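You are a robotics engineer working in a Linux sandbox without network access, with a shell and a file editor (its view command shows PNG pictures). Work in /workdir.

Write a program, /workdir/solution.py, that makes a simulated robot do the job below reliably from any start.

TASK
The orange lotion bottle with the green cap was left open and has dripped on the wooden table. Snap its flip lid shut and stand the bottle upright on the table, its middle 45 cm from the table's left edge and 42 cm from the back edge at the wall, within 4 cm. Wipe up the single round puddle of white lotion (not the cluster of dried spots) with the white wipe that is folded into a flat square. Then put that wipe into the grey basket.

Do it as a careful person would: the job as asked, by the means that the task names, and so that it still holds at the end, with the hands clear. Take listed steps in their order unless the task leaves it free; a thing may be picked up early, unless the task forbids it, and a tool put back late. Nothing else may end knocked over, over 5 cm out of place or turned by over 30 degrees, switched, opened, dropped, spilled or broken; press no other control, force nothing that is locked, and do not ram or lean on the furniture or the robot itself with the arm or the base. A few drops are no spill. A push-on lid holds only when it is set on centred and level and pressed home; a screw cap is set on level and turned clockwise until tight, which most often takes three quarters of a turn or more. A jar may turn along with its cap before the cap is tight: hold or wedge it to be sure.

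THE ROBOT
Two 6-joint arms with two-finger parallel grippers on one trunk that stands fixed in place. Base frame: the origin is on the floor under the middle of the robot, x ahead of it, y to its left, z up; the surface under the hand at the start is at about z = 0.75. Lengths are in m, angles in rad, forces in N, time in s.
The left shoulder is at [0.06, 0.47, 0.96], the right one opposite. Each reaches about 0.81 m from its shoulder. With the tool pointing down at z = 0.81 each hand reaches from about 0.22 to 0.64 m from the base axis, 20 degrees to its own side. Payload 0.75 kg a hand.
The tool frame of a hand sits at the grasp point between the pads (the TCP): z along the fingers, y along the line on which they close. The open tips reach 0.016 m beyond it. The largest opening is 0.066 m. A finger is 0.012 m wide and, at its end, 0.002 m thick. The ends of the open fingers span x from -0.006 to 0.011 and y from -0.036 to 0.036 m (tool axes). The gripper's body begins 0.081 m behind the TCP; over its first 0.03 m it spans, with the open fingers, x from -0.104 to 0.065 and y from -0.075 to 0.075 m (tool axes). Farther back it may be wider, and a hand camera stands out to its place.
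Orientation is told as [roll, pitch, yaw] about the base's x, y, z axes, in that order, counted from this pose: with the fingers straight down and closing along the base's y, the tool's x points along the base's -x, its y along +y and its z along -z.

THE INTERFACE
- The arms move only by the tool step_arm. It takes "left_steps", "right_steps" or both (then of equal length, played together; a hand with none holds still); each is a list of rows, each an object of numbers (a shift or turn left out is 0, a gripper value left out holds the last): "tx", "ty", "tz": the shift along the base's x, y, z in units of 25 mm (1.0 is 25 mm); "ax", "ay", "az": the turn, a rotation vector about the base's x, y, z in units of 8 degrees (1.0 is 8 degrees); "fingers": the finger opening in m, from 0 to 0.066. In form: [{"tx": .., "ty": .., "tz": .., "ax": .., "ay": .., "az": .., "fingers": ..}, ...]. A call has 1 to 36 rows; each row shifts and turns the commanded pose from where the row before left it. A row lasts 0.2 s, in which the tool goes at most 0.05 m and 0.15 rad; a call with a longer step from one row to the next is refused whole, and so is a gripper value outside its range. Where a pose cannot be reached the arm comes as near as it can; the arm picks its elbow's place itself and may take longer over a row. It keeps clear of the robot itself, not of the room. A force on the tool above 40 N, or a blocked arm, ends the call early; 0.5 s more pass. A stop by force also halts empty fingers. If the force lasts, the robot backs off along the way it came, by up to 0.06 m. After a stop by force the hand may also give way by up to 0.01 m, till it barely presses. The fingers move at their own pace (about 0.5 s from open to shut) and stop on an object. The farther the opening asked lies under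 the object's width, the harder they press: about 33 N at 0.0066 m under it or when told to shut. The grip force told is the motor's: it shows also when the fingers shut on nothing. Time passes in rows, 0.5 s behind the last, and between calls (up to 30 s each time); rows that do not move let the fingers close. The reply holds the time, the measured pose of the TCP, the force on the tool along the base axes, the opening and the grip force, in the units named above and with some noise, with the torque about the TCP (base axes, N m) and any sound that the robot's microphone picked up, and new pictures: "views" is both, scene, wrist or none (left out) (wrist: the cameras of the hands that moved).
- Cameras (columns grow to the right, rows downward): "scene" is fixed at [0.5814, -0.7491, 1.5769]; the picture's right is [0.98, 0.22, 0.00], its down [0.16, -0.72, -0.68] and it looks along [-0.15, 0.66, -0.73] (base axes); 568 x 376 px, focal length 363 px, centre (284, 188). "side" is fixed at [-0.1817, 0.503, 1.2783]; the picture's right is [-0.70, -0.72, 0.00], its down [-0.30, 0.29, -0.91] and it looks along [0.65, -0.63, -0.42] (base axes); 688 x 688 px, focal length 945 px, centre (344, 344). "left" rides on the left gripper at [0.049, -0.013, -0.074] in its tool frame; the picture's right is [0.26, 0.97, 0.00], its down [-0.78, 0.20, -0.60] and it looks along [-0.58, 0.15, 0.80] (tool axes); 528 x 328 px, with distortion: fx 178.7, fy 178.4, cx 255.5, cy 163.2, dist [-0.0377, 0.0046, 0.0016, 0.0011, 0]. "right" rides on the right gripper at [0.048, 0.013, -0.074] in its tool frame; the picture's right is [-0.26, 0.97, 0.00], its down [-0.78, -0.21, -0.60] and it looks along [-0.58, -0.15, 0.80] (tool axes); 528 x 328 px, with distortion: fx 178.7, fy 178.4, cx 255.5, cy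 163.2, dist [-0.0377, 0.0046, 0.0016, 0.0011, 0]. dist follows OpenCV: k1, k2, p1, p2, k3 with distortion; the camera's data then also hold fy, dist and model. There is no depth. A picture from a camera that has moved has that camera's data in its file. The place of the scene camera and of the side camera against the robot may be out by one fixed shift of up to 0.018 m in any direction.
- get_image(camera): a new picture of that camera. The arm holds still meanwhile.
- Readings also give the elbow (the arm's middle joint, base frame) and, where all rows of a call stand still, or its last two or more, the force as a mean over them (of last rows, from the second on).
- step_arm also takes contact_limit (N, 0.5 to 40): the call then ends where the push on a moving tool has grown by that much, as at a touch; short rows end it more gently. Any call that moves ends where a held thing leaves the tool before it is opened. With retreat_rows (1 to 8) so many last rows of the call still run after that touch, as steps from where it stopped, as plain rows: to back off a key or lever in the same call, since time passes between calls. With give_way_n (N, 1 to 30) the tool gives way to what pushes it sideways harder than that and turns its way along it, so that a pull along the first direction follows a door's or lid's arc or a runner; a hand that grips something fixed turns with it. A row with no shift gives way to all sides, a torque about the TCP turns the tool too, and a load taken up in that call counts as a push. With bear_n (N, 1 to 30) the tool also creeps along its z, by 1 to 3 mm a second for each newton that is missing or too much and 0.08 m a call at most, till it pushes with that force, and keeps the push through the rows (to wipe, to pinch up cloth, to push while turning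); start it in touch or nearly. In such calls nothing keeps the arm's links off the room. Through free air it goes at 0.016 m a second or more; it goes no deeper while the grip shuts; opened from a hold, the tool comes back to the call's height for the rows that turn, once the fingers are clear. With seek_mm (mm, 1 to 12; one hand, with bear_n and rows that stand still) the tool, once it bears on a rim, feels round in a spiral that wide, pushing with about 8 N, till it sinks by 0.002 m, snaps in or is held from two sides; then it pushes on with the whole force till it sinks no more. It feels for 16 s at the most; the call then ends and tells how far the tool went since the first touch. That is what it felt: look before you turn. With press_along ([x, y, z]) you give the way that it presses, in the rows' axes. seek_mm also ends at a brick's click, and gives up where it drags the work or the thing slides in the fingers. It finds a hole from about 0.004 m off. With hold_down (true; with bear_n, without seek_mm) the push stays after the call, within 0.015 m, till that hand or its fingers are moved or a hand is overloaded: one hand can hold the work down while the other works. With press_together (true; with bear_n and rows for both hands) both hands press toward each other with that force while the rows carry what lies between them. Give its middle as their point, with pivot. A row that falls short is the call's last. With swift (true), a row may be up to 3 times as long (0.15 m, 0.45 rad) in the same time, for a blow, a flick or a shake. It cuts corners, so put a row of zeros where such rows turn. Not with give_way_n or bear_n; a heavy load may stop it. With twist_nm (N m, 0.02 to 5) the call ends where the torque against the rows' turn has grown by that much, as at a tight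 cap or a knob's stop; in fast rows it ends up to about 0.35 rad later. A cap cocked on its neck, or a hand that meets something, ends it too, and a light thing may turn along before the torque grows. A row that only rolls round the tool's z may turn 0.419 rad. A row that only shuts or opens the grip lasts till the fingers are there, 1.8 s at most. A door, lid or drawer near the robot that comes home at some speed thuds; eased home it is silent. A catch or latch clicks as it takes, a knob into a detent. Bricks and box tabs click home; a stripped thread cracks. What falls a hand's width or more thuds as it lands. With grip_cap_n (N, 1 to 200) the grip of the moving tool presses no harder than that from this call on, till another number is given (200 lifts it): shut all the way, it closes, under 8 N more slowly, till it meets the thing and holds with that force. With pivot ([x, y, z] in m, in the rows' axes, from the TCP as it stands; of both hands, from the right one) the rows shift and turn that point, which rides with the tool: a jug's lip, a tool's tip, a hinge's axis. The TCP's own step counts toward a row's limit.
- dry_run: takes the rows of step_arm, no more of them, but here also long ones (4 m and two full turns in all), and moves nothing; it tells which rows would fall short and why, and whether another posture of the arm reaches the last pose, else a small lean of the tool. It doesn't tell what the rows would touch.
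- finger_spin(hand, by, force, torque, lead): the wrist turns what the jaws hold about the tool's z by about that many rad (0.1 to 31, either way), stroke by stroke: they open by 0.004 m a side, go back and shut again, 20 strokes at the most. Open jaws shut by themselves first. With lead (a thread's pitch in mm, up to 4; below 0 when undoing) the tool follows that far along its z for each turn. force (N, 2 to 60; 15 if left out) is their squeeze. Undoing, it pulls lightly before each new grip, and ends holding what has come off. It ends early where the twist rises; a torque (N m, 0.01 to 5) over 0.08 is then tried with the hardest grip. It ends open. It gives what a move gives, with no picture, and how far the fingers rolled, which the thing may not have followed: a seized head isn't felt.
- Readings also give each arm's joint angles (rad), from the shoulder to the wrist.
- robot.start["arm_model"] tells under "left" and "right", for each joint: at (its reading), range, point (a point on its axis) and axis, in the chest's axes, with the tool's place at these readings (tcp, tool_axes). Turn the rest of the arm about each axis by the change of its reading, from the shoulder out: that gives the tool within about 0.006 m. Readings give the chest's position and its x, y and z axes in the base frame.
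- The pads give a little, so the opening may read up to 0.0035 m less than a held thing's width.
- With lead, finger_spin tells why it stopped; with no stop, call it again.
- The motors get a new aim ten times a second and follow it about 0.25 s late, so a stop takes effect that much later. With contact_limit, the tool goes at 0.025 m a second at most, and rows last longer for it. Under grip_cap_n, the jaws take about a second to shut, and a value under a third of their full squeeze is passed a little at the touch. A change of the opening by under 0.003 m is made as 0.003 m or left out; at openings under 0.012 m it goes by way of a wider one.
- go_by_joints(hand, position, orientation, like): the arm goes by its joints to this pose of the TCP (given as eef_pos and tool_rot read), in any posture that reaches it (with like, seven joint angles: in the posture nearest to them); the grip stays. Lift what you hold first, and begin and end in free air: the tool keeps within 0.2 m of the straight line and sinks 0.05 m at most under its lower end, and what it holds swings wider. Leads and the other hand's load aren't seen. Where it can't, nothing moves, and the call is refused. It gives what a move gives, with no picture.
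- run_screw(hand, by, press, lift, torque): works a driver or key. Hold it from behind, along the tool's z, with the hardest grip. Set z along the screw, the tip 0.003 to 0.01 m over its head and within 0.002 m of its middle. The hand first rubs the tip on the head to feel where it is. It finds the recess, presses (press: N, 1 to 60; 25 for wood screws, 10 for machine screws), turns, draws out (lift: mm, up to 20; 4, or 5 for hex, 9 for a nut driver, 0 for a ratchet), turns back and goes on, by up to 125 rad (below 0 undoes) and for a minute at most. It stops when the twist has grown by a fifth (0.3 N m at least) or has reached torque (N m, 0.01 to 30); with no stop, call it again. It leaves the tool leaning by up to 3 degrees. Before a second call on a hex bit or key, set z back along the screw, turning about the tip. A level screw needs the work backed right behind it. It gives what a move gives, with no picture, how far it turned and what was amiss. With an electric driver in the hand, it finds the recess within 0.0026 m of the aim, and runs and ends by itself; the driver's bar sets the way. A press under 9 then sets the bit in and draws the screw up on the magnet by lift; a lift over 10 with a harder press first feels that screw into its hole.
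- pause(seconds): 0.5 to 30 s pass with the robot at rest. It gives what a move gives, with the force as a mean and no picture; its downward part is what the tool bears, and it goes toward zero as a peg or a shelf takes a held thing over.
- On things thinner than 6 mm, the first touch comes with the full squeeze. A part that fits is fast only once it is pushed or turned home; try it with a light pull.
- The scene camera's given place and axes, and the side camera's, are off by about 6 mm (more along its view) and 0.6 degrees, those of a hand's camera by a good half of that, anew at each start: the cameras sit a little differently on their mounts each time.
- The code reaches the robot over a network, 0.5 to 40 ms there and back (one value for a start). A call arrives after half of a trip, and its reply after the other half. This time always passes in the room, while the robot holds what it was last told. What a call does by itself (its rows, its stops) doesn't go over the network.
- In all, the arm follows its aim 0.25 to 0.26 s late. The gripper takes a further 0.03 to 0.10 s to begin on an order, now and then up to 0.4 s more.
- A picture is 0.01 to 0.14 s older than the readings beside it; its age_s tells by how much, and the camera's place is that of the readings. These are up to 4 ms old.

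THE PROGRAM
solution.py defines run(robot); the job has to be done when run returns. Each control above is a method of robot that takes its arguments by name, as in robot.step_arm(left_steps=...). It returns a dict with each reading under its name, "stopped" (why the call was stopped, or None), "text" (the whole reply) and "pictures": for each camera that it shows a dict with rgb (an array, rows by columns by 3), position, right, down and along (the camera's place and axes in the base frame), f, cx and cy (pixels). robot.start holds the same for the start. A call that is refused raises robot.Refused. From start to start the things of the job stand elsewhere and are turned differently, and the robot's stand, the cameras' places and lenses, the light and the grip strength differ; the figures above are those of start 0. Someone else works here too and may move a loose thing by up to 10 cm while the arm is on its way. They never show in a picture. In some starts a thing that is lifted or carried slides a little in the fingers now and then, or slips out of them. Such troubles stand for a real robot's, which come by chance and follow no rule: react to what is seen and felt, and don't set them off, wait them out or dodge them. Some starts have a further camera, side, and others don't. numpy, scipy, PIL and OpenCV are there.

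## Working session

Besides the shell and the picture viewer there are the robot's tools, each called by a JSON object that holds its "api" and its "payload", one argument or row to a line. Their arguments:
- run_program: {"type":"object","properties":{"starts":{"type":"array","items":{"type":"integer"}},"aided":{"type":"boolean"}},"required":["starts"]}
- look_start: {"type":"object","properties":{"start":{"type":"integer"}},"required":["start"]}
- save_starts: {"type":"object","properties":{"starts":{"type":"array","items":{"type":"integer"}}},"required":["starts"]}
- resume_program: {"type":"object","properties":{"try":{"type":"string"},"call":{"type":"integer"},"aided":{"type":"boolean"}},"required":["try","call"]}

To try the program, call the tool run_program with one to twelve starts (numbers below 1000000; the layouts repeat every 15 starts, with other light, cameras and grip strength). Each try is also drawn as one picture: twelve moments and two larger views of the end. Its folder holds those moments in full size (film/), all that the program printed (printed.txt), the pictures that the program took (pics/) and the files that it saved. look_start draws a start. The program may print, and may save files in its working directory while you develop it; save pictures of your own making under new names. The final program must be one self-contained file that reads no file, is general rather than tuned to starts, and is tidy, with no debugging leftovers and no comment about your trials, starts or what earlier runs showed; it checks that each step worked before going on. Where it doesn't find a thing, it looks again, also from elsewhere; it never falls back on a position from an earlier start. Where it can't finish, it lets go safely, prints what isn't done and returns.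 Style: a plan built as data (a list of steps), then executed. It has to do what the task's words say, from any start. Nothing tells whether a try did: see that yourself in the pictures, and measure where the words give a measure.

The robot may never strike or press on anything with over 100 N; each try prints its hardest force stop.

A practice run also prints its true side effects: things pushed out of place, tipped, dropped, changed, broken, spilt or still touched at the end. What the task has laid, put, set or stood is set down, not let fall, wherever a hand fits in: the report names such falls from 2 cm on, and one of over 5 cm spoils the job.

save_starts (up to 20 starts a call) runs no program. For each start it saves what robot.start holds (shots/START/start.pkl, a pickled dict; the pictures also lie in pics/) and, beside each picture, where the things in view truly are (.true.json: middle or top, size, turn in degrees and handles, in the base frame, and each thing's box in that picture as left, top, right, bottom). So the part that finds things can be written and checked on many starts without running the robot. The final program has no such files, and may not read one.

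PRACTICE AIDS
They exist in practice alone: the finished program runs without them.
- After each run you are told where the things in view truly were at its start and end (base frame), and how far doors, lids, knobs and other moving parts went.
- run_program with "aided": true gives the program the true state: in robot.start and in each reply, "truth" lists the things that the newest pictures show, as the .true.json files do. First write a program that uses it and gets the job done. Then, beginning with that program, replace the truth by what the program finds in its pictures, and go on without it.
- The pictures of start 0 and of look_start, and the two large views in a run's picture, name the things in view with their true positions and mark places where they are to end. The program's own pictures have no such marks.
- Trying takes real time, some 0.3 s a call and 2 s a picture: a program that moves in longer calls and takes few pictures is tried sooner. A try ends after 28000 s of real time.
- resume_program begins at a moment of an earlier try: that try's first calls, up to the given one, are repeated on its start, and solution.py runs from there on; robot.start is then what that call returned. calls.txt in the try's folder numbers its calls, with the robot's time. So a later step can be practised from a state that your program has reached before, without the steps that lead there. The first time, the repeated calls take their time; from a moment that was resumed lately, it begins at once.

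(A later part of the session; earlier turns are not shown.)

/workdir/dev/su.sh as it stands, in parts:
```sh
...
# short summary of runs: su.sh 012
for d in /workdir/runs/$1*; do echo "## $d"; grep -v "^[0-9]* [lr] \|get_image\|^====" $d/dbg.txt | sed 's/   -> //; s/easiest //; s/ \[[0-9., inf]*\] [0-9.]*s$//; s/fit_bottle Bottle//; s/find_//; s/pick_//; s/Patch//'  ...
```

{"api": "run_program", "payload": {
  "starts": [28,29,30,31,33,34,35,36,37,40],
  "aided": true
}}

```text
start 28: the program ran to its end; ended at 205 s after 110 calls; force stops 0; side effects: none; picture: runs/014_start28/film.png
truly, at the start (base frame, m): hand lotion flip lid middle [0.388, 0.203, 0.891], turned to 100.0 degrees (shut 0.0, open 150.0); hand lotion bottle middle [0.368, 0.2, 0.809], turned -82.0 degrees; wooden table top [0.498, -0.08, 0.75], turned -90.0 degrees; folded wet wipe middle [0.339, 0.012, 0.752], its own corners [[0.306, 0.05, 0.75], [0.305, 0.05, 0.75], [0.306, 0.049, 0.751], [0.307, 0.05, 0.751]], 27% lying open; plastic basket middle [0.687, -0.125, 0.788], turned 93.0 degrees; hand lotion cap middle [0.368, 0.2, 0.868], turned -82.0 degrees
truly, at the end (base frame, m): hand lotion flip lid middle [0.575, 0.1, 0.88], turned to -0.0 degrees (shut 0.0, open 150.0); hand lotion bottle middle [0.576, 0.1, 0.809], turned -57.0 degrees; wooden table top [0.498, -0.08, 0.75], turned -90.0 degrees; folded wet wipe middle [0.33, 0.008, 0.754], its own corners [[0.312, 0.002, 0.75], [0.316, 0.019, 0.75], [0.319, 0.022, 0.75], [0.32, 0.033, 0.75]], 10% lying open; plastic basket middle [0.687, -0.125, 0.788], turned 93.0 degrees; dish cloth middle [0.493, -0.542, 0.751], its own corners [[0.398, -0.443, 0.751], [0.393, -0.631, 0.751], [0.581,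 -0.638, 0.751], [0.587, -0.45, 0.751]], 100% lying open; spray bottle trigger middle [0.627, -0.596, 0.975], turned to -0.0 degrees (shut 0.0, open 20.0); hand lotion cap middle [0.576, 0.1, 0.868], turned -57.0 degrees
truly, parts that move: hand lotion flip lid turns from 0 (shut) to 150 (open) degrees: 100 at the start, -0 to 100 on the way, -0 at the end; spray bottle trigger turns from 0 (shut) to 20 (open) degrees: -0 at the start, -0 to -0 on the way, -0 at the end; elbow rub flip lid turns from 0 (shut) to 150 (open) degrees: -0 at the start, -0 to -0 on the way, -0 at the end; night lotion flip lid turns from 0 (shut) to 150 (open) degrees: -0 at the start, -0 to -0 on the way, -0 at the end; foot talc flip lid turns from 0 (shut) to 150 (open) degrees: -0 at the start, -0 to -0 on the way, -0 at the end
[106] put the wipe into the basket: there is no clear way to reach into the basket
[106] put the wipe into the basket: there is no clear way to reach into the basket
[106] put the wipe into the basket: there is no clear way to reach into the basket
[106] put the wipe into the basket: there is no clear way to reach into the basket
[106] put the wipe into the basket: there is no clear way to reach into the basket
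[111] Not done: put the wipe into the basket; take the hands away; see that the bottle is still at its place

start 29: the program ran to its end; ended at 240 s after 145 calls; force stops 0; side effects: none; picture: runs/014_start29/film.png
truly, at the start (base frame, m): hand lotion flip lid middle [0.386, 0.166, 0.891], turned to 100.0 degrees (shut 0.0, open 150.0); hand lotion bottle middle [0.37, 0.154, 0.809], turned -54.0 degrees; wooden table top [0.498, -0.08, 0.75], turned -90.0 degrees; folded wet wipe middle [0.339, 0.012, 0.752], its own corners [[0.306, 0.05, 0.75], [0.305, 0.05, 0.75], [0.306, 0.049, 0.751], [0.307, 0.05, 0.751]], 27% lying open; plastic basket middle [0.68, -0.225, 0.788], turned 53.0 degrees; hand lotion cap middle [0.37, 0.154, 0.868], turned -54.0 degrees
truly, at the end (base frame, m): hand lotion flip lid middle [0.575, 0.098, 0.88], turned to -0.0 degrees (shut 0.0, open 150.0); hand lotion bottle middle [0.576, 0.098, 0.809], turned -54.0 degrees; wooden table top [0.498, -0.08, 0.75], turned -90.0 degrees; folded wet wipe middle [0.581, -0.223, 0.757], its own corners [[0.561, -0.238, 0.753], [0.559, -0.233, 0.753], [0.559, -0.208, 0.753], [0.56, -0.203, 0.753]], 10% lying open; plastic basket middle [0.68, -0.225, 0.788], turned 53.0 degrees; dish cloth middle [0.493, -0.542, 0.751], its own corners [[0.398, -0.443, 0.751], [0.393, -0.631, 0.751], [0.581, -0.638, 0.751], [0.587, -0.45, 0.751]], 100% lying open; spray bottle trigger middle [0.627, -0.596, 0.975], turned to -0.0 degrees (shut 0.0, open 20.0)
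truly, parts that move: hand lotion flip lid turns from 0 (shut) to 150 (open) degrees: 100 at the start, -0 to 100 on the way, -0 at the end; spray bottle trigger turns from 0 (shut) to 20 (open) degrees: -0 at the start, -0 to -0 on the way, -0 at the end; elbow rub flip lid turns from 0 (shut) to 150 (open) degrees: -0 at the start, -0 to -0 on the way, -0 at the end; night lotion flip lid turns from 0 (shut) to 150 (open) degrees: -0 at the start, -0 to -0 on the way, -0 at the end; foot talc flip lid turns from 0 (shut) to 150 (open) degrees: -0 at the start, -0 to -0 on the way, -0 at the end; aloe gel flip lid turns from 0 (shut) to 150 (open) degrees: -0 at the start, -0 to -0 on the way, -0 at the end
[126] put the wipe into the basket: the right hand was stopped on its way
[146] All steps are done.

start 30: the program ran to its end; ended at 238 s after 138 calls; force stops 0; side effects: none; picture: runs/014_start30/film.png
truly, at the start (base frame, m): hand lotion flip lid middle [0.344, 0.146, 0.891], turned to 100.0 degrees (shut 0.0, open 150.0); hand lotion bottle middle [0.337, 0.165, 0.809], turned -161.0 degrees; wooden table top [0.498, -0.08, 0.75], turned -90.0 degrees; folded wet wipe middle [0.339, 0.012, 0.752], its own corners [[0.306, 0.05, 0.75], [0.305, 0.05, 0.75], [0.306, 0.049, 0.751], [0.307, 0.05, 0.751]], 27% lying open; plastic basket middle [0.557, -0.286, 0.788], turned -96.0 degrees; hand lotion cap middle [0.337, 0.165, 0.868], turned -161.0 degrees; crumpled wet wipe middle [0.486, -0.21, 0.762], its own corners [[0.425, -0.165, 0.779], [0.448, -0.244, 0.753], [0.516, -0.268, 0.771], [0.516, -0.17, 0.753]], 53% lying open; fresh wet wipe middle [0.519, -0.33, 0.76], its own corners [[0.446, -0.303, 0.76], [0.442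, -0.34, 0.76], [0.591, -0.356, 0.76], [0.595, -0.319, 0.76]], 66% lying open; pack of wet wipes middle [0.519, -0.331, 0.759]; elbow rub flip lid middle [0.751, 0.221, 0.893], turned to -0.0 degrees (shut 0.0, open 150.0); elbow rub cap middle [0.751, 0.221, 0.88], turned -94.0 degrees; night lotion flip lid middle [0.755, 0.299, 0.893], turned to -0.0 degrees (shut 0.0, open 150.0); night lotion cap middle [0.755, 0.3, 0.88], turned -86.0 degrees; elbow rub bottle middle [0.751, 0.221, 0.815], turned -94.0 degrees; foot talc flip lid middle [0.774, 0.066, 0.862], turned to -0.0 degrees (shut 0.0, open 150.0); night lotion bottle middle [0.755, 0.3, 0.815], turned -86.0 degrees
truly, at the end (base frame, m): hand lotion flip lid middle [0.569, 0.109, 0.88], turned to -0.0 degrees (shut 0.0, open 150.0); hand lotion bottle middle [0.569, 0.109, 0.809], turned 125.0 degrees; wooden table top [0.498, -0.08, 0.75], turned -90.0 degrees; folded wet wipe middle [0.593, -0.226, 0.757], its own corners [[0.583, -0.236, 0.753], [0.577, -0.225, 0.753], [0.57, -0.225, 0.753], [0.572, -0.205, 0.754]], 11% lying open; plastic basket middle [0.557, -0.286, 0.788], turned -96.0 degrees; fresh wet wipe middle [0.519, -0.33, 0.76], its own corners [[0.446, -0.303, 0.76], [0.442, -0.34, 0.76], [0.591, -0.356, 0.76], [0.595, -0.319, 0.76]], 66% lying open; pack of wet wipes middle [0.519, -0.331, 0.759]; crumpled wet wipe middle [0.486, -0.21, 0.762], its own corners [[0.425, -0.165, 0.779], [0.448, -0.244, 0.753], [0.516, -0.268, 0.771], [0.516, -0.17, 0.753]], 53% lying open; dish cloth middle [0.493, -0.542, 0.751], its own corners [[0.398, -0.443, 0.751], [0.393, -0.631, 0.751], [0.581, -0.638, 0.751], [0.587, -0.45, 0.751]], 100% lying open; spray bottle trigger middle [0.627, -0.596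, 0.975], turned to -0.0 degrees (shut 0.0, open 20.0)
truly, parts that move: hand lotion flip lid turns from 0 (shut) to 150 (open) degrees: 100 at the start, -0 to 100 on the way, -0 at the end; elbow rub flip lid turns from 0 (shut) to 150 (open) degrees: -0 at the start, -0 to -0 on the way, -0 at the end; night lotion flip lid turns from 0 (shut) to 150 (open) degrees: -0 at the start, -0 to -0 on the way, -0 at the end; foot talc flip lid turns from 0 (shut) to 150 (open) degrees: -0 at the start, -0 to -0 on the way, -0 at the end; spray bottle trigger turns from 0 (shut) to 20 (open) degrees: -0 at the start, -0 to -0 on the way, -0 at the end; aloe gel flip lid turns from 0 (shut) to 150 (open) degrees: -0 at the start, -0 to -0 on the way, -0 at the end; foot balm flip lid turns from 0 (shut) to 150 (open) degrees: -0 at the start, -0 to -0 on the way, -0 at the end
[139] All steps are done.

start 31: the program ran to its end; ended at 224 s after 133 calls; force stops 0; side effects: none; picture: runs/014_start31/film.png
truly, at the start (base frame, m): hand lotion flip lid middle [0.367, 0.093, 0.891], turned to 100.0 degrees (shut 0.0, open 150.0); hand lotion bottle middle [0.38, 0.108, 0.809], turned 138.0 degrees; wooden table top [0.497, -0.13, 0.75], turned -90.0 degrees; folded wet wipe middle [0.339, -0.038, 0.752], its own corners [[0.306, 0.0, 0.75], [0.305, 0.0, 0.75], [0.306, -0.001, 0.751], [0.307, -0.001, 0.751]], 27% lying open; plastic basket middle [0.569, -0.287, 0.788], turned -13.0 degrees; hand lotion cap middle [0.38, 0.108, 0.868], turned 138.0 degrees; crumpled wet wipe middle [0.486, -0.349, 0.762], its own corners [[0.434, -0.405, 0.779], [0.515, -0.39, 0.753], [0.546, -0.326, 0.772], [0.449, -0.315, 0.753]], 54% lying open
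truly, at the end (base frame, m): hand lotion flip lid middle [0.575, 0.047, 0.88], turned to -0.0 degrees (shut 0.0, open 150.0); hand lotion bottle middle [0.575, 0.047, 0.809], turned 121.0 degrees; wooden table top [0.497, -0.13, 0.75], turned -90.0 degrees; folded wet wipe middle [0.522, -0.235, 0.757], its own corners [[0.502, -0.224, 0.753], [0.512, -0.218, 0.754], [0.521, -0.211, 0.753], [0.53, -0.207, 0.753]], 10% lying open; plastic basket middle [0.569, -0.287, 0.788], turned -13.0 degrees; crumpled wet wipe middle [0.486, -0.349, 0.762], its own corners [[0.434, -0.405, 0.779], [0.515, -0.39, 0.753], [0.546, -0.326, 0.772], [0.449, -0.315, 0.753]], 54% lying open; dish cloth middle [0.493, -0.592, 0.751], its own corners [[0.398, -0.493, 0.751], [0.393, -0.681, 0.751], [0.581, -0.688, 0.751], [0.587, -0.5, 0.751]], 100% lying open; pack of wet wipes middle [0.609, -0.33, 0.759]; fresh wet wipe middle [0.608, -0.33, 0.76], its own corners [[0.573, -0.399, 0.76], [0.61, -0.408, 0.76], [0.643, -0.261, 0.76], [0.606, -0.253, 0.76]], 66% lying open
truly, parts that move: hand lotion flip lid turns from 0 (shut) to 150 (open) degrees: 100 at the start, -0 to 118.7 on the way, -0 at the end; foot talc flip lid turns from 0 (shut) to 150 (open) degrees: -0 at the start, -0 to -0 on the way, -0 at the end; night lotion flip lid turns from 0 (shut) to 150 (open) degrees: -0 at the start, -0 to -0 on the way, -0 at the end; elbow rub flip lid turns from 0 (shut) to 150 (open) degrees: -0 at the start, -0 to -0 on the way, -0 at the end; aloe gel flip lid turns from 0 (shut) to 150 (open) degrees: -0 at the start, -0 to -0 on the way, -0 at the end; spray bottle trigger turns from 0 (shut) to 20 (open) degrees: -0 at the start, -0 to -0 on the way, -0 at the end
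[134] All steps are done.

start 33: the program ran to its end; ended at 231 s after 140 calls; force stops 0; side effects: none; picture: runs/014_start33/film.png
truly, at the start (base frame, m): hand lotion flip lid middle [0.371, 0.033, 0.891], turned to 100.0 degrees (shut 0.0, open 150.0); hand lotion bottle middle [0.371, 0.013, 0.809], turned 1.0 degrees; wooden table top [0.497, -0.18, 0.75], turned -90.0 degrees; folded wet wipe middle [0.339, -0.088, 0.752], its own corners [[0.306, -0.05, 0.75], [0.305, -0.05, 0.75], [0.306, -0.051, 0.751], [0.307, -0.051, 0.751]], 27% lying open; plastic basket middle [0.556, -0.242, 0.788], turned -165.0 degrees; hand lotion cap middle [0.371, 0.013, 0.868], turned 1.0 degrees; fresh wet wipe middle [0.501, -0.223, 0.76], its own corners [[0.499, -0.145, 0.76], [0.463, -0.155, 0.76], [0.503, -0.3, 0.76], [0.539, -0.29, 0.76]], 66% lying open; pack of wet wipes middle [0.5, -0.223, 0.759]
truly, at the end (base frame, m): hand lotion flip lid middle [0.569, 0.009, 0.88], turned to -0.0 degrees (shut 0.0, open 150.0); hand lotion bottle middle [0.569, 0.01, 0.809], turned -23.0 degrees; wooden table top [0.497, -0.18, 0.75], turned -90.0 degrees; folded wet wipe middle [0.611, -0.346, 0.757], its own corners [[0.597, -0.326, 0.753], [0.593, -0.321, 0.754], [0.59, -0.318, 0.758], [0.594, -0.316, 0.757]], 12% lying open; plastic basket middle [0.556, -0.242, 0.788], turned -165.0 degrees; fresh wet wipe middle [0.501, -0.223, 0.76], its own corners [[0.499, -0.145, 0.76], [0.463, -0.155, 0.76], [0.503, -0.3, 0.76], [0.539, -0.29, 0.76]], 66% lying open; pack of wet wipes middle [0.5, -0.223, 0.759]
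truly, parts that move: hand lotion flip lid turns from 0 (shut) to 150 (open) degrees: 100 at the start, -0 to 100 on the way, -0 at the end; foot talc flip lid turns from 0 (shut) to 150 (open) degrees: -0 at the start, -0 to -0 on the way, -0 at the end; night lotion flip lid turns from 0 (shut) to 150 (open) degrees: -0 at the start, -0 to -0 on the way, -0 at the end; elbow rub flip lid turns from 0 (shut) to 150 (open) degrees: -0 at the start, -0 to -0 on the way, -0 at the end; aloe gel flip lid turns from 0 (shut) to 150 (open) degrees: -0 at the start, -0 to -0 on the way, -0 at the end; spray bottle trigger turns from 0 (shut) to 20 (open) degrees: -0 at the start, -0 to -0 on the way, -0 at the end; foot balm flip lid turns from 0 (shut) to 150 (open) degrees: -0 at the start, -0 to -0 on the way, -0 at the end
[141] All steps are done.

start 34: the program ran to its end; ended at 233 s after 140 calls; force stops 0; side effects: none; picture: runs/014_start34/film.png
truly, at the start (base frame, m): hand lotion flip lid middle [0.484, 0.124, 0.891], turned to 100.0 degrees (shut 0.0, open 150.0); hand lotion bottle middle [0.465, 0.117, 0.809], turned -69.0 degrees; wooden table top [0.498, -0.08, 0.75], turned -90.0 degrees; folded wet wipe middle [0.339, 0.012, 0.752], its own corners [[0.306, 0.05, 0.75], [0.305, 0.05, 0.75], [0.306, 0.049, 0.751], [0.307, 0.05, 0.751]], 27% lying open; plastic basket middle [0.653, -0.189, 0.788], turned -57.0 degrees; hand lotion cap middle [0.465, 0.117, 0.868], turned -69.0 degrees; crumpled wet wipe middle [0.55, -0.175, 0.762], its own corners [[0.474, -0.178, 0.779], [0.542, -0.224, 0.753], [0.61, -0.201, 0.771], [0.548, -0.125, 0.753]], 54% lying open; fresh wet wipe middle [0.65, -0.247, 0.76], its own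 corners [[0.577, -0.272, 0.76], [0.597, -0.303, 0.76], [0.724, -0.222, 0.76], [0.703, -0.191, 0.76]], 67% lying open; pack of wet wipes middle [0.651, -0.248, 0.759]
truly, at the end (base frame, m): hand lotion flip lid middle [0.575, 0.107, 0.88], turned to -0.0 degrees (shut 0.0, open 150.0); hand lotion bottle middle [0.575, 0.107, 0.809], turned -56.0 degrees; wooden table top [0.498, -0.08, 0.75], turned -90.0 degrees; folded wet wipe middle [0.54, -0.228, 0.76], its own corners [[0.522, -0.234, 0.753], [0.526, -0.221, 0.758], [0.527, -0.207, 0.756], [0.537, -0.201, 0.767]], 11% lying open; plastic basket middle [0.653, -0.189, 0.788], turned -57.0 degrees; dish cloth middle [0.493, -0.542, 0.751], its own corners [[0.398, -0.443, 0.751], [0.393, -0.631, 0.751], [0.581, -0.638, 0.751], [0.587, -0.45, 0.751]], 100% lying open; spray bottle trigger middle [0.627, -0.596, 0.975], turned to -0.0 degrees (shut 0.0, open 20.0); crumpled wet wipe middle [0.55, -0.175, 0.762], its own corners [[0.473, -0.177, 0.778], [0.544, -0.227, 0.753], [0.613, -0.202, 0.773], [0.548, -0.124, 0.753]], 55% lying open
truly, parts that move: hand lotion flip lid turns from 0 (shut) to 150 (open) degrees: 100 at the start, -0 to 100.1 on the way, -0 at the end; spray bottle trigger turns from 0 (shut) to 20 (open) degrees: -0 at the start, -0 to -0 on the way, -0 at the end; elbow rub flip lid turns from 0 (shut) to 150 (open) degrees: -0 at the start, -0 to -0 on the way, -0 at the end; night lotion flip lid turns from 0 (shut) to 150 (open) degrees: -0 at the start, -0 to -0 on the way, -0 at the end; foot talc flip lid turns from 0 (shut) to 150 (open) degrees: -0 at the start, -0 to -0 on the way, -0 at the end; aloe gel flip lid turns from 0 (shut) to 150 (open) degrees: -0 at the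 start, -0 to -0 on the way, -0 at the end
[141] All steps are done.

start 35: the program ran to its end; ended at 228 s after 133 calls; force stops 0; side effects: none; picture: runs/014_start35/film.png
truly, at the start (base frame, m): hand lotion flip lid middle [0.363, 0.097, 0.891], turned to 100.0 degrees (shut 0.0, open 150.0); hand lotion bottle middle [0.355, 0.079, 0.809], turned -25.0 degrees; wooden table top [0.497, -0.18, 0.75], turned -90.0 degrees; folded wet wipe middle [0.339, -0.088, 0.752], its own corners [[0.306, -0.05, 0.75], [0.305, -0.05, 0.75], [0.306, -0.051, 0.751], [0.307, -0.051, 0.751]], 27% lying open; plastic basket middle [0.724, -0.344, 0.788], turned -85.0 degrees; hand lotion cap middle [0.355, 0.079, 0.868], turned -25.0 degrees; elbow rub flip lid middle [0.751, 0.121, 0.893], turned to -0.0 degrees (shut 0.0, open 150.0); elbow rub cap middle [0.751, 0.121, 0.88], turned -94.0 degrees; night lotion flip lid middle [0.755, 0.199, 0.893], turned to -0.0 degrees (shut 0.0, open 150.0); night lotion cap middle [0.755, 0.199, 0.88], turned -86.0 degrees
truly, at the end (base frame, m): hand lotion flip lid middle [0.571, 0.008, 0.88], turned to -0.0 degrees (shut 0.0, open 150.0); hand lotion bottle middle [0.571, 0.008, 0.809], turned -19.0 degrees; wooden table top [0.497, -0.18, 0.75], turned -90.0 degrees; folded wet wipe middle [0.618, -0.406, 0.762], its own corners [[0.603, -0.402, 0.758], [0.612, -0.39, 0.762], [0.619, -0.387, 0.761], [0.621, -0.381, 0.761]], 10% lying open; plastic basket middle [0.724, -0.344, 0.788], turned -85.0 degrees
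truly, parts that move: hand lotion flip lid turns from 0 (shut) to 150 (open) degrees: 100 at the start, -0 to 100 on the way, -0 at the end; elbow rub flip lid turns from 0 (shut) to 150 (open) degrees: -0 at the start, -0 to -0 on the way, -0 at the end; night lotion flip lid turns from 0 (shut) to 150 (open) degrees: -0 at the start, -0 to -0 on the way, -0 at the end; foot talc flip lid turns from 0 (shut) to 150 (open) degrees: -0 at the start, -0 to -0 on the way, -0 at the end; aloe gel flip lid turns from 0 (shut) to 150 (open) degrees: -0 at the start, -0 to -0 on the way, -0 at the end; spray bottle trigger turns from 0 (shut) to 20 (open) degrees: -0 at the start, -0 to -0 on the way, -0 at the end; foot balm flip lid turns from 0 (shut) to 150 (open) degrees: -0 at the start, -0 to -0 on the way, -0 at the end
[134] All steps are done.

start 36: the program ran to its end; ended at 227 s after 135 calls; force stops 0; side effects: none; picture: runs/014_start36/film.png
truly, at the start (base frame, m): hand lotion flip lid middle [0.37, 0.099, 0.891], turned to 100.0 degrees (shut 0.0, open 150.0); hand lotion bottle middle [0.371, 0.079, 0.809], turned 1.0 degrees; wooden table top [0.497, -0.13, 0.75], turned -90.0 degrees; folded wet wipe middle [0.339, -0.038, 0.752], its own corners [[0.306, 0.0, 0.75], [0.305, 0.0, 0.75], [0.306, -0.001, 0.751], [0.307, -0.001, 0.751]], 27% lying open; plastic basket middle [0.66, -0.251, 0.788], turned -98.0 degrees; hand lotion cap middle [0.371, 0.079, 0.868], turned 1.0 degrees; crumpled wet wipe middle [0.591, -0.174, 0.762], its own corners [[0.531, -0.127, 0.779], [0.552, -0.206, 0.753], [0.62, -0.232, 0.772], [0.622, -0.135, 0.753]], 53% lying open; fresh wet wipe middle [0.62, -0.294, 0.76], its own corners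 [[0.549, -0.266, 0.76], [0.544, -0.303, 0.76], [0.692, -0.322, 0.76], [0.697, -0.285, 0.76]], 66% lying open; pack of wet wipes middle [0.621, -0.295, 0.759]
truly, at the end (base frame, m): hand lotion flip lid middle [0.574, 0.05, 0.88], turned to -0.0 degrees (shut 0.0, open 150.0); hand lotion bottle middle [0.574, 0.05, 0.809], turned -59.0 degrees; wooden table top [0.497, -0.13, 0.75], turned -90.0 degrees; folded wet wipe middle [0.537, -0.292, 0.762], its own corners [[0.508, -0.289, 0.758], [0.528, -0.279, 0.758], [0.537, -0.271, 0.761], [0.554, -0.271, 0.767]], 11% lying open; plastic basket middle [0.66, -0.251, 0.788], turned -98.0 degrees; dish cloth middle [0.493, -0.592, 0.751], its own corners [[0.398, -0.493, 0.751], [0.393, -0.681, 0.751], [0.581, -0.688, 0.751], [0.587, -0.5, 0.751]], 100% lying open; fresh wet wipe middle [0.62, -0.294, 0.76], its own corners [[0.548, -0.266, 0.76], [0.544, -0.302, 0.76], [0.692, -0.322, 0.76], [0.697, -0.285, 0.76]], 66% lying open; pack of wet wipes middle [0.621, -0.295, 0.759]
truly, parts that move: hand lotion flip lid turns from 0 (shut) to 150 (open) degrees: 100 at the start, -0 to 100 on the way, -0 at the end; night lotion flip lid turns from 0 (shut) to 150 (open) degrees: -0 at the start, -0 to -0 on the way, -0 at the end; elbow rub flip lid turns from 0 (shut) to 150 (open) degrees: -0 at the start, -0 to -0 on the way, -0 at the end; foot talc flip lid turns from 0 (shut) to 150 (open) degrees: -0 at the start, -0 to -0 on the way, -0 at the end; aloe gel flip lid turns from 0 (shut) to 150 (open) degrees: -0 at the start, -0 to -0 on the way, -0 at the end; spray bottle trigger turns from 0 (shut) to 20 (open) degrees: -0 at the start, -0 to -0 on the way, -0 at the end
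[136] All steps are done.

start 37: the program ran to its end; ended at 202 s after 114 calls; force stops 0; side effects: none; picture: runs/014_start37/film.png
truly, at the start (base frame, m): hand lotion flip lid middle [0.307, 0.187, 0.891], turned to 100.0 degrees (shut 0.0, open 150.0); hand lotion bottle middle [0.325, 0.178, 0.809], turned 65.0 degrees; wooden table top [0.498, -0.08, 0.75], turned -90.0 degrees; folded wet wipe middle [0.339, 0.012, 0.752], its own corners [[0.306, 0.05, 0.75], [0.305, 0.05, 0.75], [0.306, 0.049, 0.751], [0.307, 0.05, 0.751]], 27% lying open; plastic basket middle [0.679, -0.207, 0.788], turned -142.0 degrees; hand lotion cap middle [0.325, 0.178, 0.868], turned 65.0 degrees; fresh wet wipe middle [0.621, -0.209, 0.76], its own corners [[0.59, -0.139, 0.76], [0.56, -0.161, 0.76], [0.652, -0.28, 0.76], [0.681, -0.257, 0.76]], 67% lying open; pack of wet wipes middle [0.62, -0.21, 0.759]; elbow rub flip lid middle [0.751, 0.221, 0.893], turned to -0.0 degrees (shut 0.0, open 150.0); elbow rub cap middle [0.751, 0.221, 0.88], turned -94.0 degrees; night lotion flip lid middle [0.755, 0.299, 0.893], turned to -0.0 degrees (shut 0.0, open 150.0); night lotion cap middle [0.755, 0.3, 0.88], turned -86.0 degrees; crumpled wet wipe middle [0.685, -0.103, 0.762], its own corners [[0.675, -0.028, 0.779], [0.635, -0.099, 0.753], [0.664, -0.164, 0.772], [0.734, -0.097, 0.753]], 53% lying open; elbow rub bottle middle [0.751, 0.221, 0.815], turned -94.0 degrees
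truly, at the end (base frame, m): hand lotion flip lid middle [0.576, 0.097, 0.88], turned to -0.0 degrees (shut 0.0, open 150.0); hand lotion bottle middle [0.576, 0.097, 0.809], turned 121.0 degrees; wooden table top [0.498, -0.08, 0.75], turned -90.0 degrees; folded wet wipe middle [0.574, -0.175, 0.765], its own corners [[0.564, -0.171, 0.762], [0.557, -0.167, 0.765], [0.557, -0.157, 0.765], [0.566, -0.148, 0.763]], 11% lying open; plastic basket middle [0.679, -0.207, 0.788], turned -142.0 degrees; fresh wet wipe middle [0.621, -0.209, 0.76], its own corners [[0.59, -0.139, 0.76], [0.56, -0.161, 0.76], [0.652, -0.28, 0.76], [0.681, -0.257, 0.76]], 67% lying open; pack of wet wipes middle [0.62, -0.21, 0.759]; crumpled wet wipe middle [0.685, -0.103, 0.762], its own corners [[0.675, -0.028, 0.779], [0.635, -0.099, 0.753], [0.664, -0.164, 0.772], [0.734, -0.097, 0.753]], 53% lying open; hand lotion cap middle [0.576, 0.097, 0.868], turned 121.0 degrees; foot talc flip lid middle [0.774, 0.066, 0.862], turned to -0.0 degrees (shut 0.0, open 150.0); foot talc cap middle [0.774, 0.066, 0.849], turned -93.0 degrees; foot talc bottle middle [0.774, 0.066, 0.8], turned -93.0 degrees; aloe gel flip lid middle [0.78, -0.5, 0.893], turned to -0.0 degrees (shut 0.0, open 150.0); aloe gel cap middle [0.78, -0.5, 0.88], turned -98.0 degrees; aloe gel bottle middle [0.78, -0.5, 0.815], turned -98.0 degrees; dish cloth middle [0.493, -0.542, 0.751], its own corners [[0.398, -0.443, 0.751], [0.393, -0.631, 0.751], [0.581, -0.638, 0.751], [0.587, -0.45, 0.751]], 100% lying open
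truly, parts that move: hand lotion flip lid turns from 0 (shut) to 150 (open) degrees: 100 at the start, -0 to 100.7 on the way, -0 at the end; elbow rub flip lid turns from 0 (shut) to 150 (open) degrees: -0 at the start, -0 to -0 on the way, -0 at the end; night lotion flip lid turns from 0 (shut) to 150 (open) degrees: -0 at the start, -0 to -0 on the way, -0 at the end; spray bottle trigger turns from 0 (shut) to 20 (open) degrees: -0 at the start, -0 to -0 on the way, -0 at the end; foot talc flip lid turns from 0 (shut) to 150 (open) degrees: -0 at the start, -0 to -0 on the way, -0 at the end; aloe gel flip lid turns from 0 (shut) to 150 (open) degrees: -0 at the start, -0 to -0 on the way, -0 at the end
[114] put the wipe into the basket: the right hand cannot reach [ 0.57 -0.17  1.02]
[114] getting clear: the right hand cannot reach [ 0.57 -0.17  1.02]
[114] put the wipe into the basket: the right hand cannot reach [ 0.57 -0.17  1.02]
[114] getting clear: the right hand cannot reach [ 0.57 -0.17  1.02]
[114] put the wipe into the basket: the right hand cannot reach [ 0.57 -0.17  1.02]
[114] getting clear: the right hand cannot reach [ 0.57 -0.17  1.02]
[114] put the wipe into the basket: the right hand cannot reach [ 0.57 -0.17  1.02]
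[114] getting clear: the right hand cannot reach [ 0.57 -0.17  1.02]
[114] put the wipe into the basket: the right hand cannot reach [ 0.57 -0.17  1.02]
[114] getting clear: the right hand cannot reach [ 0.57 -0.17  1.02]
[115] letting go: the right hand cannot reach [ 0.57 -0.17  1.02]
[115] Not done: put the wipe into the basket; take the hands away; see that the bottle is still at its place

start 40: the program ran to its end; ended at 221 s after 130 calls; force stops 0; side effects: none; picture: runs/014_start40/film.png
truly, at the start (base frame, m): hand lotion flip lid middle [0.299, 0.068, 0.891], turned to 100.0 degrees (shut 0.0, open 150.0); hand lotion bottle middle [0.319, 0.066, 0.809], turned 85.0 degrees; wooden table top [0.498, -0.13, 0.75], turned -90.0 degrees; folded wet wipe middle [0.339, -0.038, 0.752], its own corners [[0.306, 0.0, 0.75], [0.305, 0.0, 0.75], [0.306, -0.001, 0.751], [0.307, 0.0, 0.751]], 27% lying open; plastic basket middle [0.506, -0.286, 0.788], turned -175.0 degrees; hand lotion cap middle [0.319, 0.066, 0.868], turned 85.0 degrees; fresh wet wipe middle [0.455, -0.257, 0.76], its own corners [[0.467, -0.181, 0.76], [0.43, -0.184, 0.76], [0.444, -0.334, 0.76], [0.481, -0.33, 0.76]], 66% lying open; pack of wet wipes middle [0.454, -0.258, 0.759]; crumpled wet wipe middle [0.566, -0.201, 0.762], its own corners [[0.598, -0.132, 0.779], [0.525, -0.171, 0.753], [0.516, -0.242, 0.771], [0.611, -0.222, 0.753]], 54% lying open
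truly, at the end (base frame, m): hand lotion flip lid middle [0.579, 0.048, 0.88], turned to -0.0 degrees (shut 0.0, open 150.0); hand lotion bottle middle [0.579, 0.048, 0.809], turned 119.0 degrees; wooden table top [0.498, -0.13, 0.75], turned -90.0 degrees; folded wet wipe middle [0.563, -0.33, 0.757], its own corners [[0.563, -0.327, 0.753], [0.559, -0.325, 0.753], [0.56, -0.324, 0.753], [0.555, -0.3, 0.754]], 9% lying open; plastic basket middle [0.506, -0.286, 0.788], turned -175.0 degrees; fresh wet wipe middle [0.455, -0.257, 0.76], its own corners [[0.467, -0.181, 0.76], [0.43, -0.184, 0.76], [0.444, -0.334, 0.76], [0.481, -0.33, 0.76]], 66% lying open; pack of wet wipes middle [0.454, -0.258, 0.759]; dish cloth middle [0.493, -0.592, 0.751], its own corners [[0.398, -0.493, 0.751], [0.393, -0.681, 0.751], [0.581, -0.688, 0.751], [0.587, -0.5, 0.751]], 100% lying open; crumpled wet wipe middle [0.566, -0.201, 0.762], its own corners [[0.598, -0.132, 0.779], [0.525, -0.171, 0.753], [0.516, -0.242, 0.771], [0.611, -0.222, 0.753]], 54% lying open
truly, parts that move: hand lotion flip lid turns from 0 (shut) to 150 (open) degrees: 100 at the start, -0 to 100.5 on the way, -0 at the end; night lotion flip lid turns from 0 (shut) to 150 (open) degrees: -0 at the start, -0 to -0 on the way, -0 at the end; elbow rub flip lid turns from 0 (shut) to 150 (open) degrees: -0 at the start, -0 to -0 on the way, -0 at the end; foot talc flip lid turns from 0 (shut) to 150 (open) degrees: -0 at the start, -0 to -0 on the way, -0 at the end; foot balm flip lid turns from 0 (shut) to 150 (open) degrees: -0 at the start, -0 to -0 on the way, -0 at the end; aloe gel flip lid turns from 0 (shut) to 150 (open) degrees: -0 at the start, -0 to -0 on the way, -0 at the end
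[131] All steps are done.
```

```bash
cd /workdir/runs; for s in 28 29 37; do echo "## $s"; grep "find_basket" 014_start$s/dbg.txt; sed -n '/==== put the wipe/,/==== take the hands/p' 014_start$s/dbg.txt | sed 's/## bottle.*wipe/wipe/; s/basket \[.*//' | cut -c1-290 | head -22; done; echo; sed -n '/==== bring/,/==== stand/p' 014_start31/dbg.txt | sed 's/wipe.*lid/lid/; s/F \[[^]]*\]//' | cut -c1-190 | head -50
```

```text
## 28
   -> find_basket Box([ 0.69 -0.12] 3)
==== put the wipe into the basket
   -> easiest reach into the basket 84 1.06 [1.06, 1.31, inf, inf, 1.2, 1.35, inf, 1.36, inf, inf, inf, inf] 0.8s
!!!! put the wipe into the basket: there is no clear way to reach into the basket
==== getting clear
==== put the wipe into the basket
   -> easiest reach into the basket 84 1.06 [1.06, 1.31, inf, inf, 1.2, 1.35, inf, 1.36, inf, inf, inf, inf] 0.8s
!!!! put the wipe into the basket: there is no clear way to reach into the basket
==== getting clear
==== put the wipe into the basket
   -> easiest reach into the basket 84 1.06 [1.06, 1.31, inf, inf, 1.2, 1.35, inf, 1.36, inf, inf, inf, inf] 0.8s
!!!! put the wipe into the basket: there is no clear way to reach into the basket
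==== getting clear
==== put the wipe into the basket
   -> easiest reach into the basket 84 1.06 [1.06, 1.31, inf, inf, 1.2, 1.35, inf, 1.36, inf, inf, inf, inf] 0.8s
!!!! put the wipe into the basket: there is no clear way to reach into the basket
==== getting clear
==== put the wipe into the basket
   -> easiest reach into the basket 84 1.06 [1.06, 1.31, inf, inf, 1.2, 1.35, inf, 1.36, inf, inf, inf, inf] 0.8s
!!!! put the wipe into the basket: there is no clear way to reach into the basket
==== getting clear
==== letting go
   -> easiest lay the wipe back 25 0.28 [0.47, 0.48, 0.54, 0.56, 0.67, 0.32, 0.33, 0.33, 0.33, 0.5, 0.3, 0.31] 0.2s
## 29
   -> find_basket Box([ 0.68 -0.22] 144)
==== put the wipe into the basket
   -> easiest reach into the basket 72 0.7 [0.7, 0.84, 0.74, 0.82, 0.82, 0.95, 1.0, 1.09, 0.86, 0.95, 0.95, 1.33] 0.8s
114 r t=203 n=13 [ 577.6 -218.9  904.3] tilt 11.5 yaw 55.7 roll 1.8 q [  6.  74. -34.] F [-21.1, -8.3, -1.1] w 0.0023 13.0   wipe [0.575, -0.221, 0.88]  0.902 
115 r t=204 n=1 [ 579.7 -222.   897.3] tilt 11.3 yaw 55.7 roll 0.6 q [  5.  72. -34.] F [22.3, 9.5, 2.0] w 0.0023 12.5   wipe [0.577, -0.224, 0.873]  0.896 
116 r t=205 n=1 [ 578.9 -223.4  898. ] tilt 11.3 yaw 55.5 roll 0.3 q [  4.  72. -33.] F [27.2, 11.7, -0.5] w 0.0023 12.8   wipe [0.577, -0.225, 0.876]  0.898 
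117 r t=205 n=1 [ 579.5 -221.8  906.5] tilt 11.8 yaw 55.7 roll -0.0 q [  4.  72. -33.] F [1.0, 0.0, -8.3] w 0.0023 12.6   wipe [0.577, -0.223, 0.883]  0.905 
118 r t=206 n=1 [ 579.3 -221.3  907.6] tilt 11.9 yaw 55.7 roll -0.1 q [  4.  72. -33.] F [10.3, 3.9, -6.4] w 0.0023 12.5 {'views': 'both'}  wipe [0.578, -0.223, 0.884]  0.906 
   -> basket_has_moved False
119 r t=208 n=7 [ 576.6 -223.6  819. ] tilt 12.4 yaw 55.4 roll -0.5 q [  5.  58. -35.] F [5.1, 2.1, 5.9] w 0.0023 12.7   wipe [0.575, -0.224, 0.796]  0.818 
120 r t=209 n=2 [ 573.9 -222.6  804.1] tilt 11.7 yaw 55.6 roll 0.4 q [  6.  57. -35.] F [-18.4, -9.9, 3.3] w 0.0023 13.2   wipe [0.571, -0.224, 0.781]  0.803 
121 r t=210 n=1 [ 580.8 -218.9  809.4] tilt 12.3 yaw 56.0 roll 0.2 q [  6.  58. -36.] F [-22.1, -9.0, 1.4] w 0.0023 13.2   wipe [0.578, -0.22, 0.786]  0.808 
122 r t=211 n=4 [ 581.  -220.5  783.5] tilt 12.1 yaw 55.8 roll -0.2 q [  5.  55. -36.] F [4.0, 1.4, 5.2] w 0.0023 13.3   wipe [0.579, -0.222, 0.762]  0.782 
123 r t=213 n=1 [ 580.  -220.8  783. ] tilt 11.9 yaw 55.8 roll -0.0 q [  5.  56. -36.] F [-15.2, -7.4, -0.7] w 0.0353 0.0   wipe [0.581, -0.223, 0.757]  0.774 
124 r t=215 n=11 [ 582.1 -221.2  895.1] tilt 11.3 yaw 56.1 roll 0.1 q [  4.  72. -34.] F [-1.6, -1.1, -8.4] w 0.0353 0.0  
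125 r t=218 n=8 [ 589.2 -218.1 1026.3] tilt 12.9 yaw 56.0 roll -0.9 q [  4. 103. -30.] F [-10.0, -4.1, -1.2] w 0.0353 0.1  ['right hand out of reach, approached as far as the arm can: row 8 (row 8: the arm is stretched; short by 0.009 m and 0.0 rad)']
!!!! put the wipe into the basket: the right hand was stopped on its way
==== getting clear
126 r t=220 n=10 [ 279.2 -361.7 1034.8] tilt 0.5 yaw 25.1 roll -0.4 q [-3. 85.  2.] F [11.9, 4.0, 2.9] w 0.0353 0.1  
==== put the wipe into the basket
127 r t=221 n=1 [ 277.4 -362.7 1030.8] tilt 0.6 yaw 24.5 roll -0.5 q [-3. 85.  3.] F [0.3, -0.9, 7.4] w 0.0353 0.1  
128 get_image {'camera': 'scene'}
129 r t=222 n=1 [ 280.  -358.6 1028.7] tilt 0.5 yaw 25.1 roll 0.1 q [-2. 84.  2.] F [-8.9, -3.1, -3.8] w 0.0353 0.0  
## 37
   -> find_basket Box([ 0.67 -0.21] 129)
==== put the wipe into the basket
   -> easiest reach into the basket 114 0.83 [inf, inf, inf, inf, inf, inf, inf, inf, inf, inf, inf, inf] 1.2s
107 r t=194 n=12 [ 563.  -166.7  906.1] tilt 11.5 yaw 30.4 roll 1.1 q [-1. 71. -1.] F [-24.4, -14.6, -3.9] w 0.0025 7.2   wipe [0.567, -0.169, 0.884]  0.905 
108 r t=194 n=1 [ 569.4 -169.9  907.2] tilt 11.9 yaw 30.4 roll 0.5 q [-2. 72. -1.] F [-23.6, -13.6, -2.7] w 0.0025 7.5   wipe [0.574, -0.172, 0.885]  0.906 
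109 r t=195 n=1 [ 569.5 -169.9  906.4] tilt 11.8 yaw 30.4 roll 0.5 q [-2. 72. -1.] F [-23.1, -13.8, -2.0] w 0.0025 7.3 {'views': 'both'}  wipe [0.574, -0.172, 0.884]  0.905 
   -> basket_has_moved False
110 r t=197 n=6 [ 570.6 -171.6  821.4] tilt 12.5 yaw 30.5 roll 0.2 q [-2. 58. -2.] F [4.4, 3.1, 5.6] w 0.0025 6.9   wipe [0.574, -0.173, 0.798]  0.819 
111 r t=198 n=4 [ 568.2 -171.6  792.8] tilt 12.3 yaw 30.4 roll -0.4 q [-3. 54. -1.] F [5.7, 2.7, 5.2] w 0.0025 7.1   wipe [0.573, -0.174, 0.772]  0.791 
112 r t=199 n=1 [ 565.7 -173.1  788.4] tilt 11.4 yaw 30.4 roll -0.4 q [-3. 55. -1.] F [-17.4, -12.0, 2.7] w 0.0345 0.0   wipe [0.574, -0.175, 0.765]  0.783 
113 r t=202 n=10 [ 571.  -170.1  895. ] tilt 11.2 yaw 30.7 roll -0.2 q [-2. 71. -2.] F [-1.4, -0.2, -7.9] w 0.0345 0.0  
!!!! put the wipe into the basket: the right hand cannot reach [ 0.57 -0.17  1.02]
==== getting clear
!!!! getting clear: the right hand cannot reach [ 0.57 -0.17  1.02]
==== put the wipe into the basket
!!!! put the wipe into the basket: the right hand cannot reach [ 0.57 -0.17  1.02]
==== getting clear
!!!! getting clear: the right hand cannot reach [ 0.57 -0.17  1.02]
==== put the wipe into the basket
!!!! put the wipe into the basket: the right hand cannot reach [ 0.57 -0.17  1.02]
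==== getting clear
!!!! getting clear: the right hand cannot reach [ 0.57 -0.17  1.02]
==== put the wipe into the basket

==== bring the bottle between the hands
   -> easiest take the bottle 3 0.0 [0.85, 1.18, 0.0] 0.0s
25 l t=50 n=0 [ 338.1  152.9 1018.9] tilt 69.5 yaw -46.0 roll -0.3 q [ 13. -14. -16.]  w 0.0659 0.0  
26 l t=51 n=5 [337.2 152.9 853.7] tilt 69.2 yaw -46.0 roll 0.3 q [  3. -54.  -4.]  w 0.0659 0.0  
27 l t=52 n=1 [338.6 152.6 854.4] tilt 69.7 yaw -46.1 roll 0.0 q [  3. -55.  -3.]  w 0.0659 0.0  
28 l t=53 n=1 [338.1 152.9 858.4] tilt 70.1 yaw -46.0 roll -0.1 q [  3. -55.  -3.]  w 0.0659 0.0  
29 l t=53 n=1 [336.9 153.  857.5] tilt 69.9 yaw -46.1 roll -0.1 q [  3. -55.  -3.]  w 0.0659 0.2 {'views': 'both'} 
   -> fit_bottle Bottle([0.3837 0.1025] yaw 137 lid 100 m 0.72)
30 l t=54 n=3 [355.7 134.3 851. ] tilt 70.1 yaw -45.5 roll -0.0 q [  3. -53.  -4.]  w 0.0659 0.0  
31 l t=55 n=1 [356.1 133.8 851.5] tilt 70.2 yaw -45.5 roll -0.0 q [  3. -53.  -4.]  w 0.0659 0.0 {'views': 'both'} 
   -> fit_bottle Bottle([0.384  0.1038] yaw 135 lid 100 m 0.69)
32 l t=56 n=3 [370.8 118.8 840.9] tilt 69.9 yaw -46.1 roll 0.2 q [  2. -51.  -4.]  w 0.0659 0.2  
33 l t=58 n=3 [384.5 104.  834.7] tilt 69.9 yaw -46.2 roll 0.1 q [  2. -49.  -4.]  w 0.0659 0.0  
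34 l t=60 n=1 [385.3 104.8 832.4] tilt 69.8 yaw -45.8 roll -0.0 q [  2. -49.  -4.]  w 0.0296 12.9 {'grip_cap_n': 15}  ## bottle [0.381, 0.109, 0.81] 138.0 1 lid 100.0
   -> easiest carry the bottle 1 0.0 [0.0] 0.0s
35 l t=62 n=4 [383.6 106.8 849.7] tilt 68.9 yaw -45.7 roll -0.1 q [  2. -45.  -4.]  w 0.0296 12.5   ## bottle [0.379, 0.11, 0.828] 138.0 1 lid 100.0
36 l t=62 n=1 [385.1 103.4 857. ] tilt 69.9 yaw -46.0 roll 0.2 q [  2. -45.  -4.]  w 0.0296 12.8   ## bottle [0.381, 0.107, 0.834] 138.0 1 lid 100.0
37 l t=64 n=8 [331.1  53.9 860.2] tilt 71.5 yaw -99.8 roll -1.1 q [-81. -58.  33.]  w 0.0296 12.9   ## bottle [0.324, 0.056, 0.837] 84.0 3 lid 100.0
38 l t=65 n=1 [330.8  55.6 855.5] tilt 70.0 yaw -100.5 roll -0.5 q [-82. -57.  34.]  w 0.0296 12.8   ## bottle [0.323, 0.058, 0.832] 83.0 2 lid 100.0
39 l t=66 n=4 [327.6  56.2 839.1] tilt 69.5 yaw -99.9 roll -0.1 q [-80. -57.  30.]  w 0.0296 12.6   ## bottle [0.321, 0.059, 0.817] 84.0 2 lid 100.0
40 l t=67 n=1 [327.9  56.2 839.8] tilt 69.7 yaw -99.9 roll -0.1 q [-80. -57.  30.]  w 0.0296 13.1  
41 l t=68 n=3 [331.5  54.4 835.3] tilt 69.8 yaw -99.9 roll -0.0 q [-80. -57.  30.]  w 0.0296 12.3   ## bottle [0.324, 0.057, 0.812] 84.0 2 lid 100.0
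42 l t=69 n=1 [331.   54.8 834.1] tilt 69.7 yaw -100.1 roll 0.3 q [-80. -57.  29.]  w 0.0296 12.8   ## bottle [0.324, 0.057, 0.811] 83.0 2 lid 100.0
==== snap the bottle's lid shut
43 r t=70 n=1 [ 284.3 -365.6 1037.1] tilt 2.8 yaw 24.2 roll -2.6 q [ 1. 85.  1.]  w 0.0 25.4   ## bottle [0.323, 0.057, 0.81] 83.0 2 lid 100.0
44 r t=73 n=13 [304.4  11.  922.4] tilt 44.0 yaw 80.2 roll 0.2 q [ 48.  23. -61.]  w 0.0 25.3   ## bottle [0.322, 0.058, 0.81] 83.0 2 lid 100.0
45 r t=74 n=1 [304.2  11.  921.3] tilt 43.9 yaw 80.1 roll 0.3 q [ 49.  23. -61.]  w 0.0 25.7 {'views': 'wrist'} 
46 r t=76 n=6 [286.5  56.2 903.3] tilt 44.4 yaw 80.0 roll 0.0 q [ 43.  20. -53.]  w 0.0 25.8   ## bottle [0.322, 0.058, 0.811] 79.0 3 lid 118.6
47 r t=77 n=1 [284.2  55.5 902. ] tilt 43.9 yaw 79.8 roll 0.7 q [ 43.  20. -51.]  w 0.0 26.2   ## bottle [0.322, 0.058, 0.811] 79.0 3 lid 118.7
48 r t=78 n=1 [284.   55.4 905.3] tilt 44.2 yaw 80.2 roll 0.3 q [ 43.  20. -52.]  w 0.0 25.1  
49 r t=78 n=1 [286.7  55.5 909.6] tilt 44.8 yaw 79.7 roll -0.1 q [ 43.  20. -52.]  w 0.0 25.4  
50 r t=79 n=1 [286.7  55.5 909.6] tilt 44.8 yaw 79.7 roll -0.1 q [ 43.  20. -52.]  w 0.0 25.4 {'views': 'wrist'}  ## bottle [0.322, 0.058, 0.81] 79.0 3 lid 118.7
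   -> fit_bottle Bottle([0.3295 0.0596] yaw 84 lid 100 m 0.86)
51 r t=80 n=2 [295.8  57.8 917.2] tilt 46.1 yaw 79.9 roll -0.2 q [ 45.  20. -55.]  w 0.0 25.3   ## bottle [0.322, 0.058, 0.81] 79.0 3 lid 108.9
52 r t=81 n=2 [295.1  58.4 916.4] tilt 45.5 yaw 80.3 roll 0.1 q [ 44.  21. -54.]  w 0.0 26.2   ## bottle [0.322, 0.058, 0.811] 80.0 4 lid 112.1
53 r t=82 n=4 [301.3  60.9 917.4] tilt 45.8 yaw 80.6 roll -0.0 q [ 45.  22. -55.]  w 0.0 26.0   ## bottle [0.325, 0.059, 0.811] 80.0 6 lid 111.4
54 r t=83 n=3 [303.   60.9 917.8] tilt 45.9 yaw 80.4 roll 0.1 q [ 45.  22. -55.]  w 0.0 25.6   ## bottle [0.325, 0.059, 0.811] 80.0 6 lid 109.2
55 r t=85 n=5 [336.3  45.8 902.5] tilt 44.2 yaw 78.5 roll -0.0 q [ 45.  24. -57.]  w 0.0 25.7  ['heard: click'] ## bottle [0.323, 0.058, 0.81] 80.0 4 lid -0.0
56 r t=86 n=4 [325.2  51.7 903.1] tilt 44.4 yaw 79.4 roll -0.1 q [ 45.  23. -56.]  w 0.0 25.3   ## bottle [0.322, 0.058, 0.81] 79.0 3 lid -0.0
57 r t=87 n=2 [329.5  52.3 903.2] tilt 44.3 yaw 80.5 roll -0.1 q [ 45.  25. -58.]  w 0.0 25.7  
58 r t=88 n=1 [329.1  53.  903.5] tilt 44.6 yaw 80.0 roll 0.5 q [ 47.  25. -58.]  w 0.0 25.3  
59 r t=89 n=2 [335.1  53.  904.6] tilt 44.8 yaw 80.1 roll 0.3 q [ 47.  25. -59.]  w 0.0 25.4  
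60 r t=89 n=1 [335.5  52.6 924.1] tilt 43.8 yaw 79.9 roll 0.6 q [ 41.  28. -52.]  w 0.0 25.9  
61 r t=90 n=2 [333.9  53.6 935.2] tilt 45.1 yaw 80.2 roll -0.1 q [ 41.  28. -53.]  w 0.0 25.3  
62 r t=92 n=6 [ 335.3   57.1 1023.1] tilt 45.2 yaw 79.9 roll 0.0 q [ 29.  40. -39.]  w 0.0 25.9   ## bottle [0.321, 0.058, 0.81] 79.0 3 lid -0.0
63 r t=95 n=13 [ 277.6 -356.7 1051.1] tilt 1.8 yaw 26.0 roll -0.1 q [ 4. 87. -0.]  w 0.0 25.9  
==== stand the bottle at its place
```

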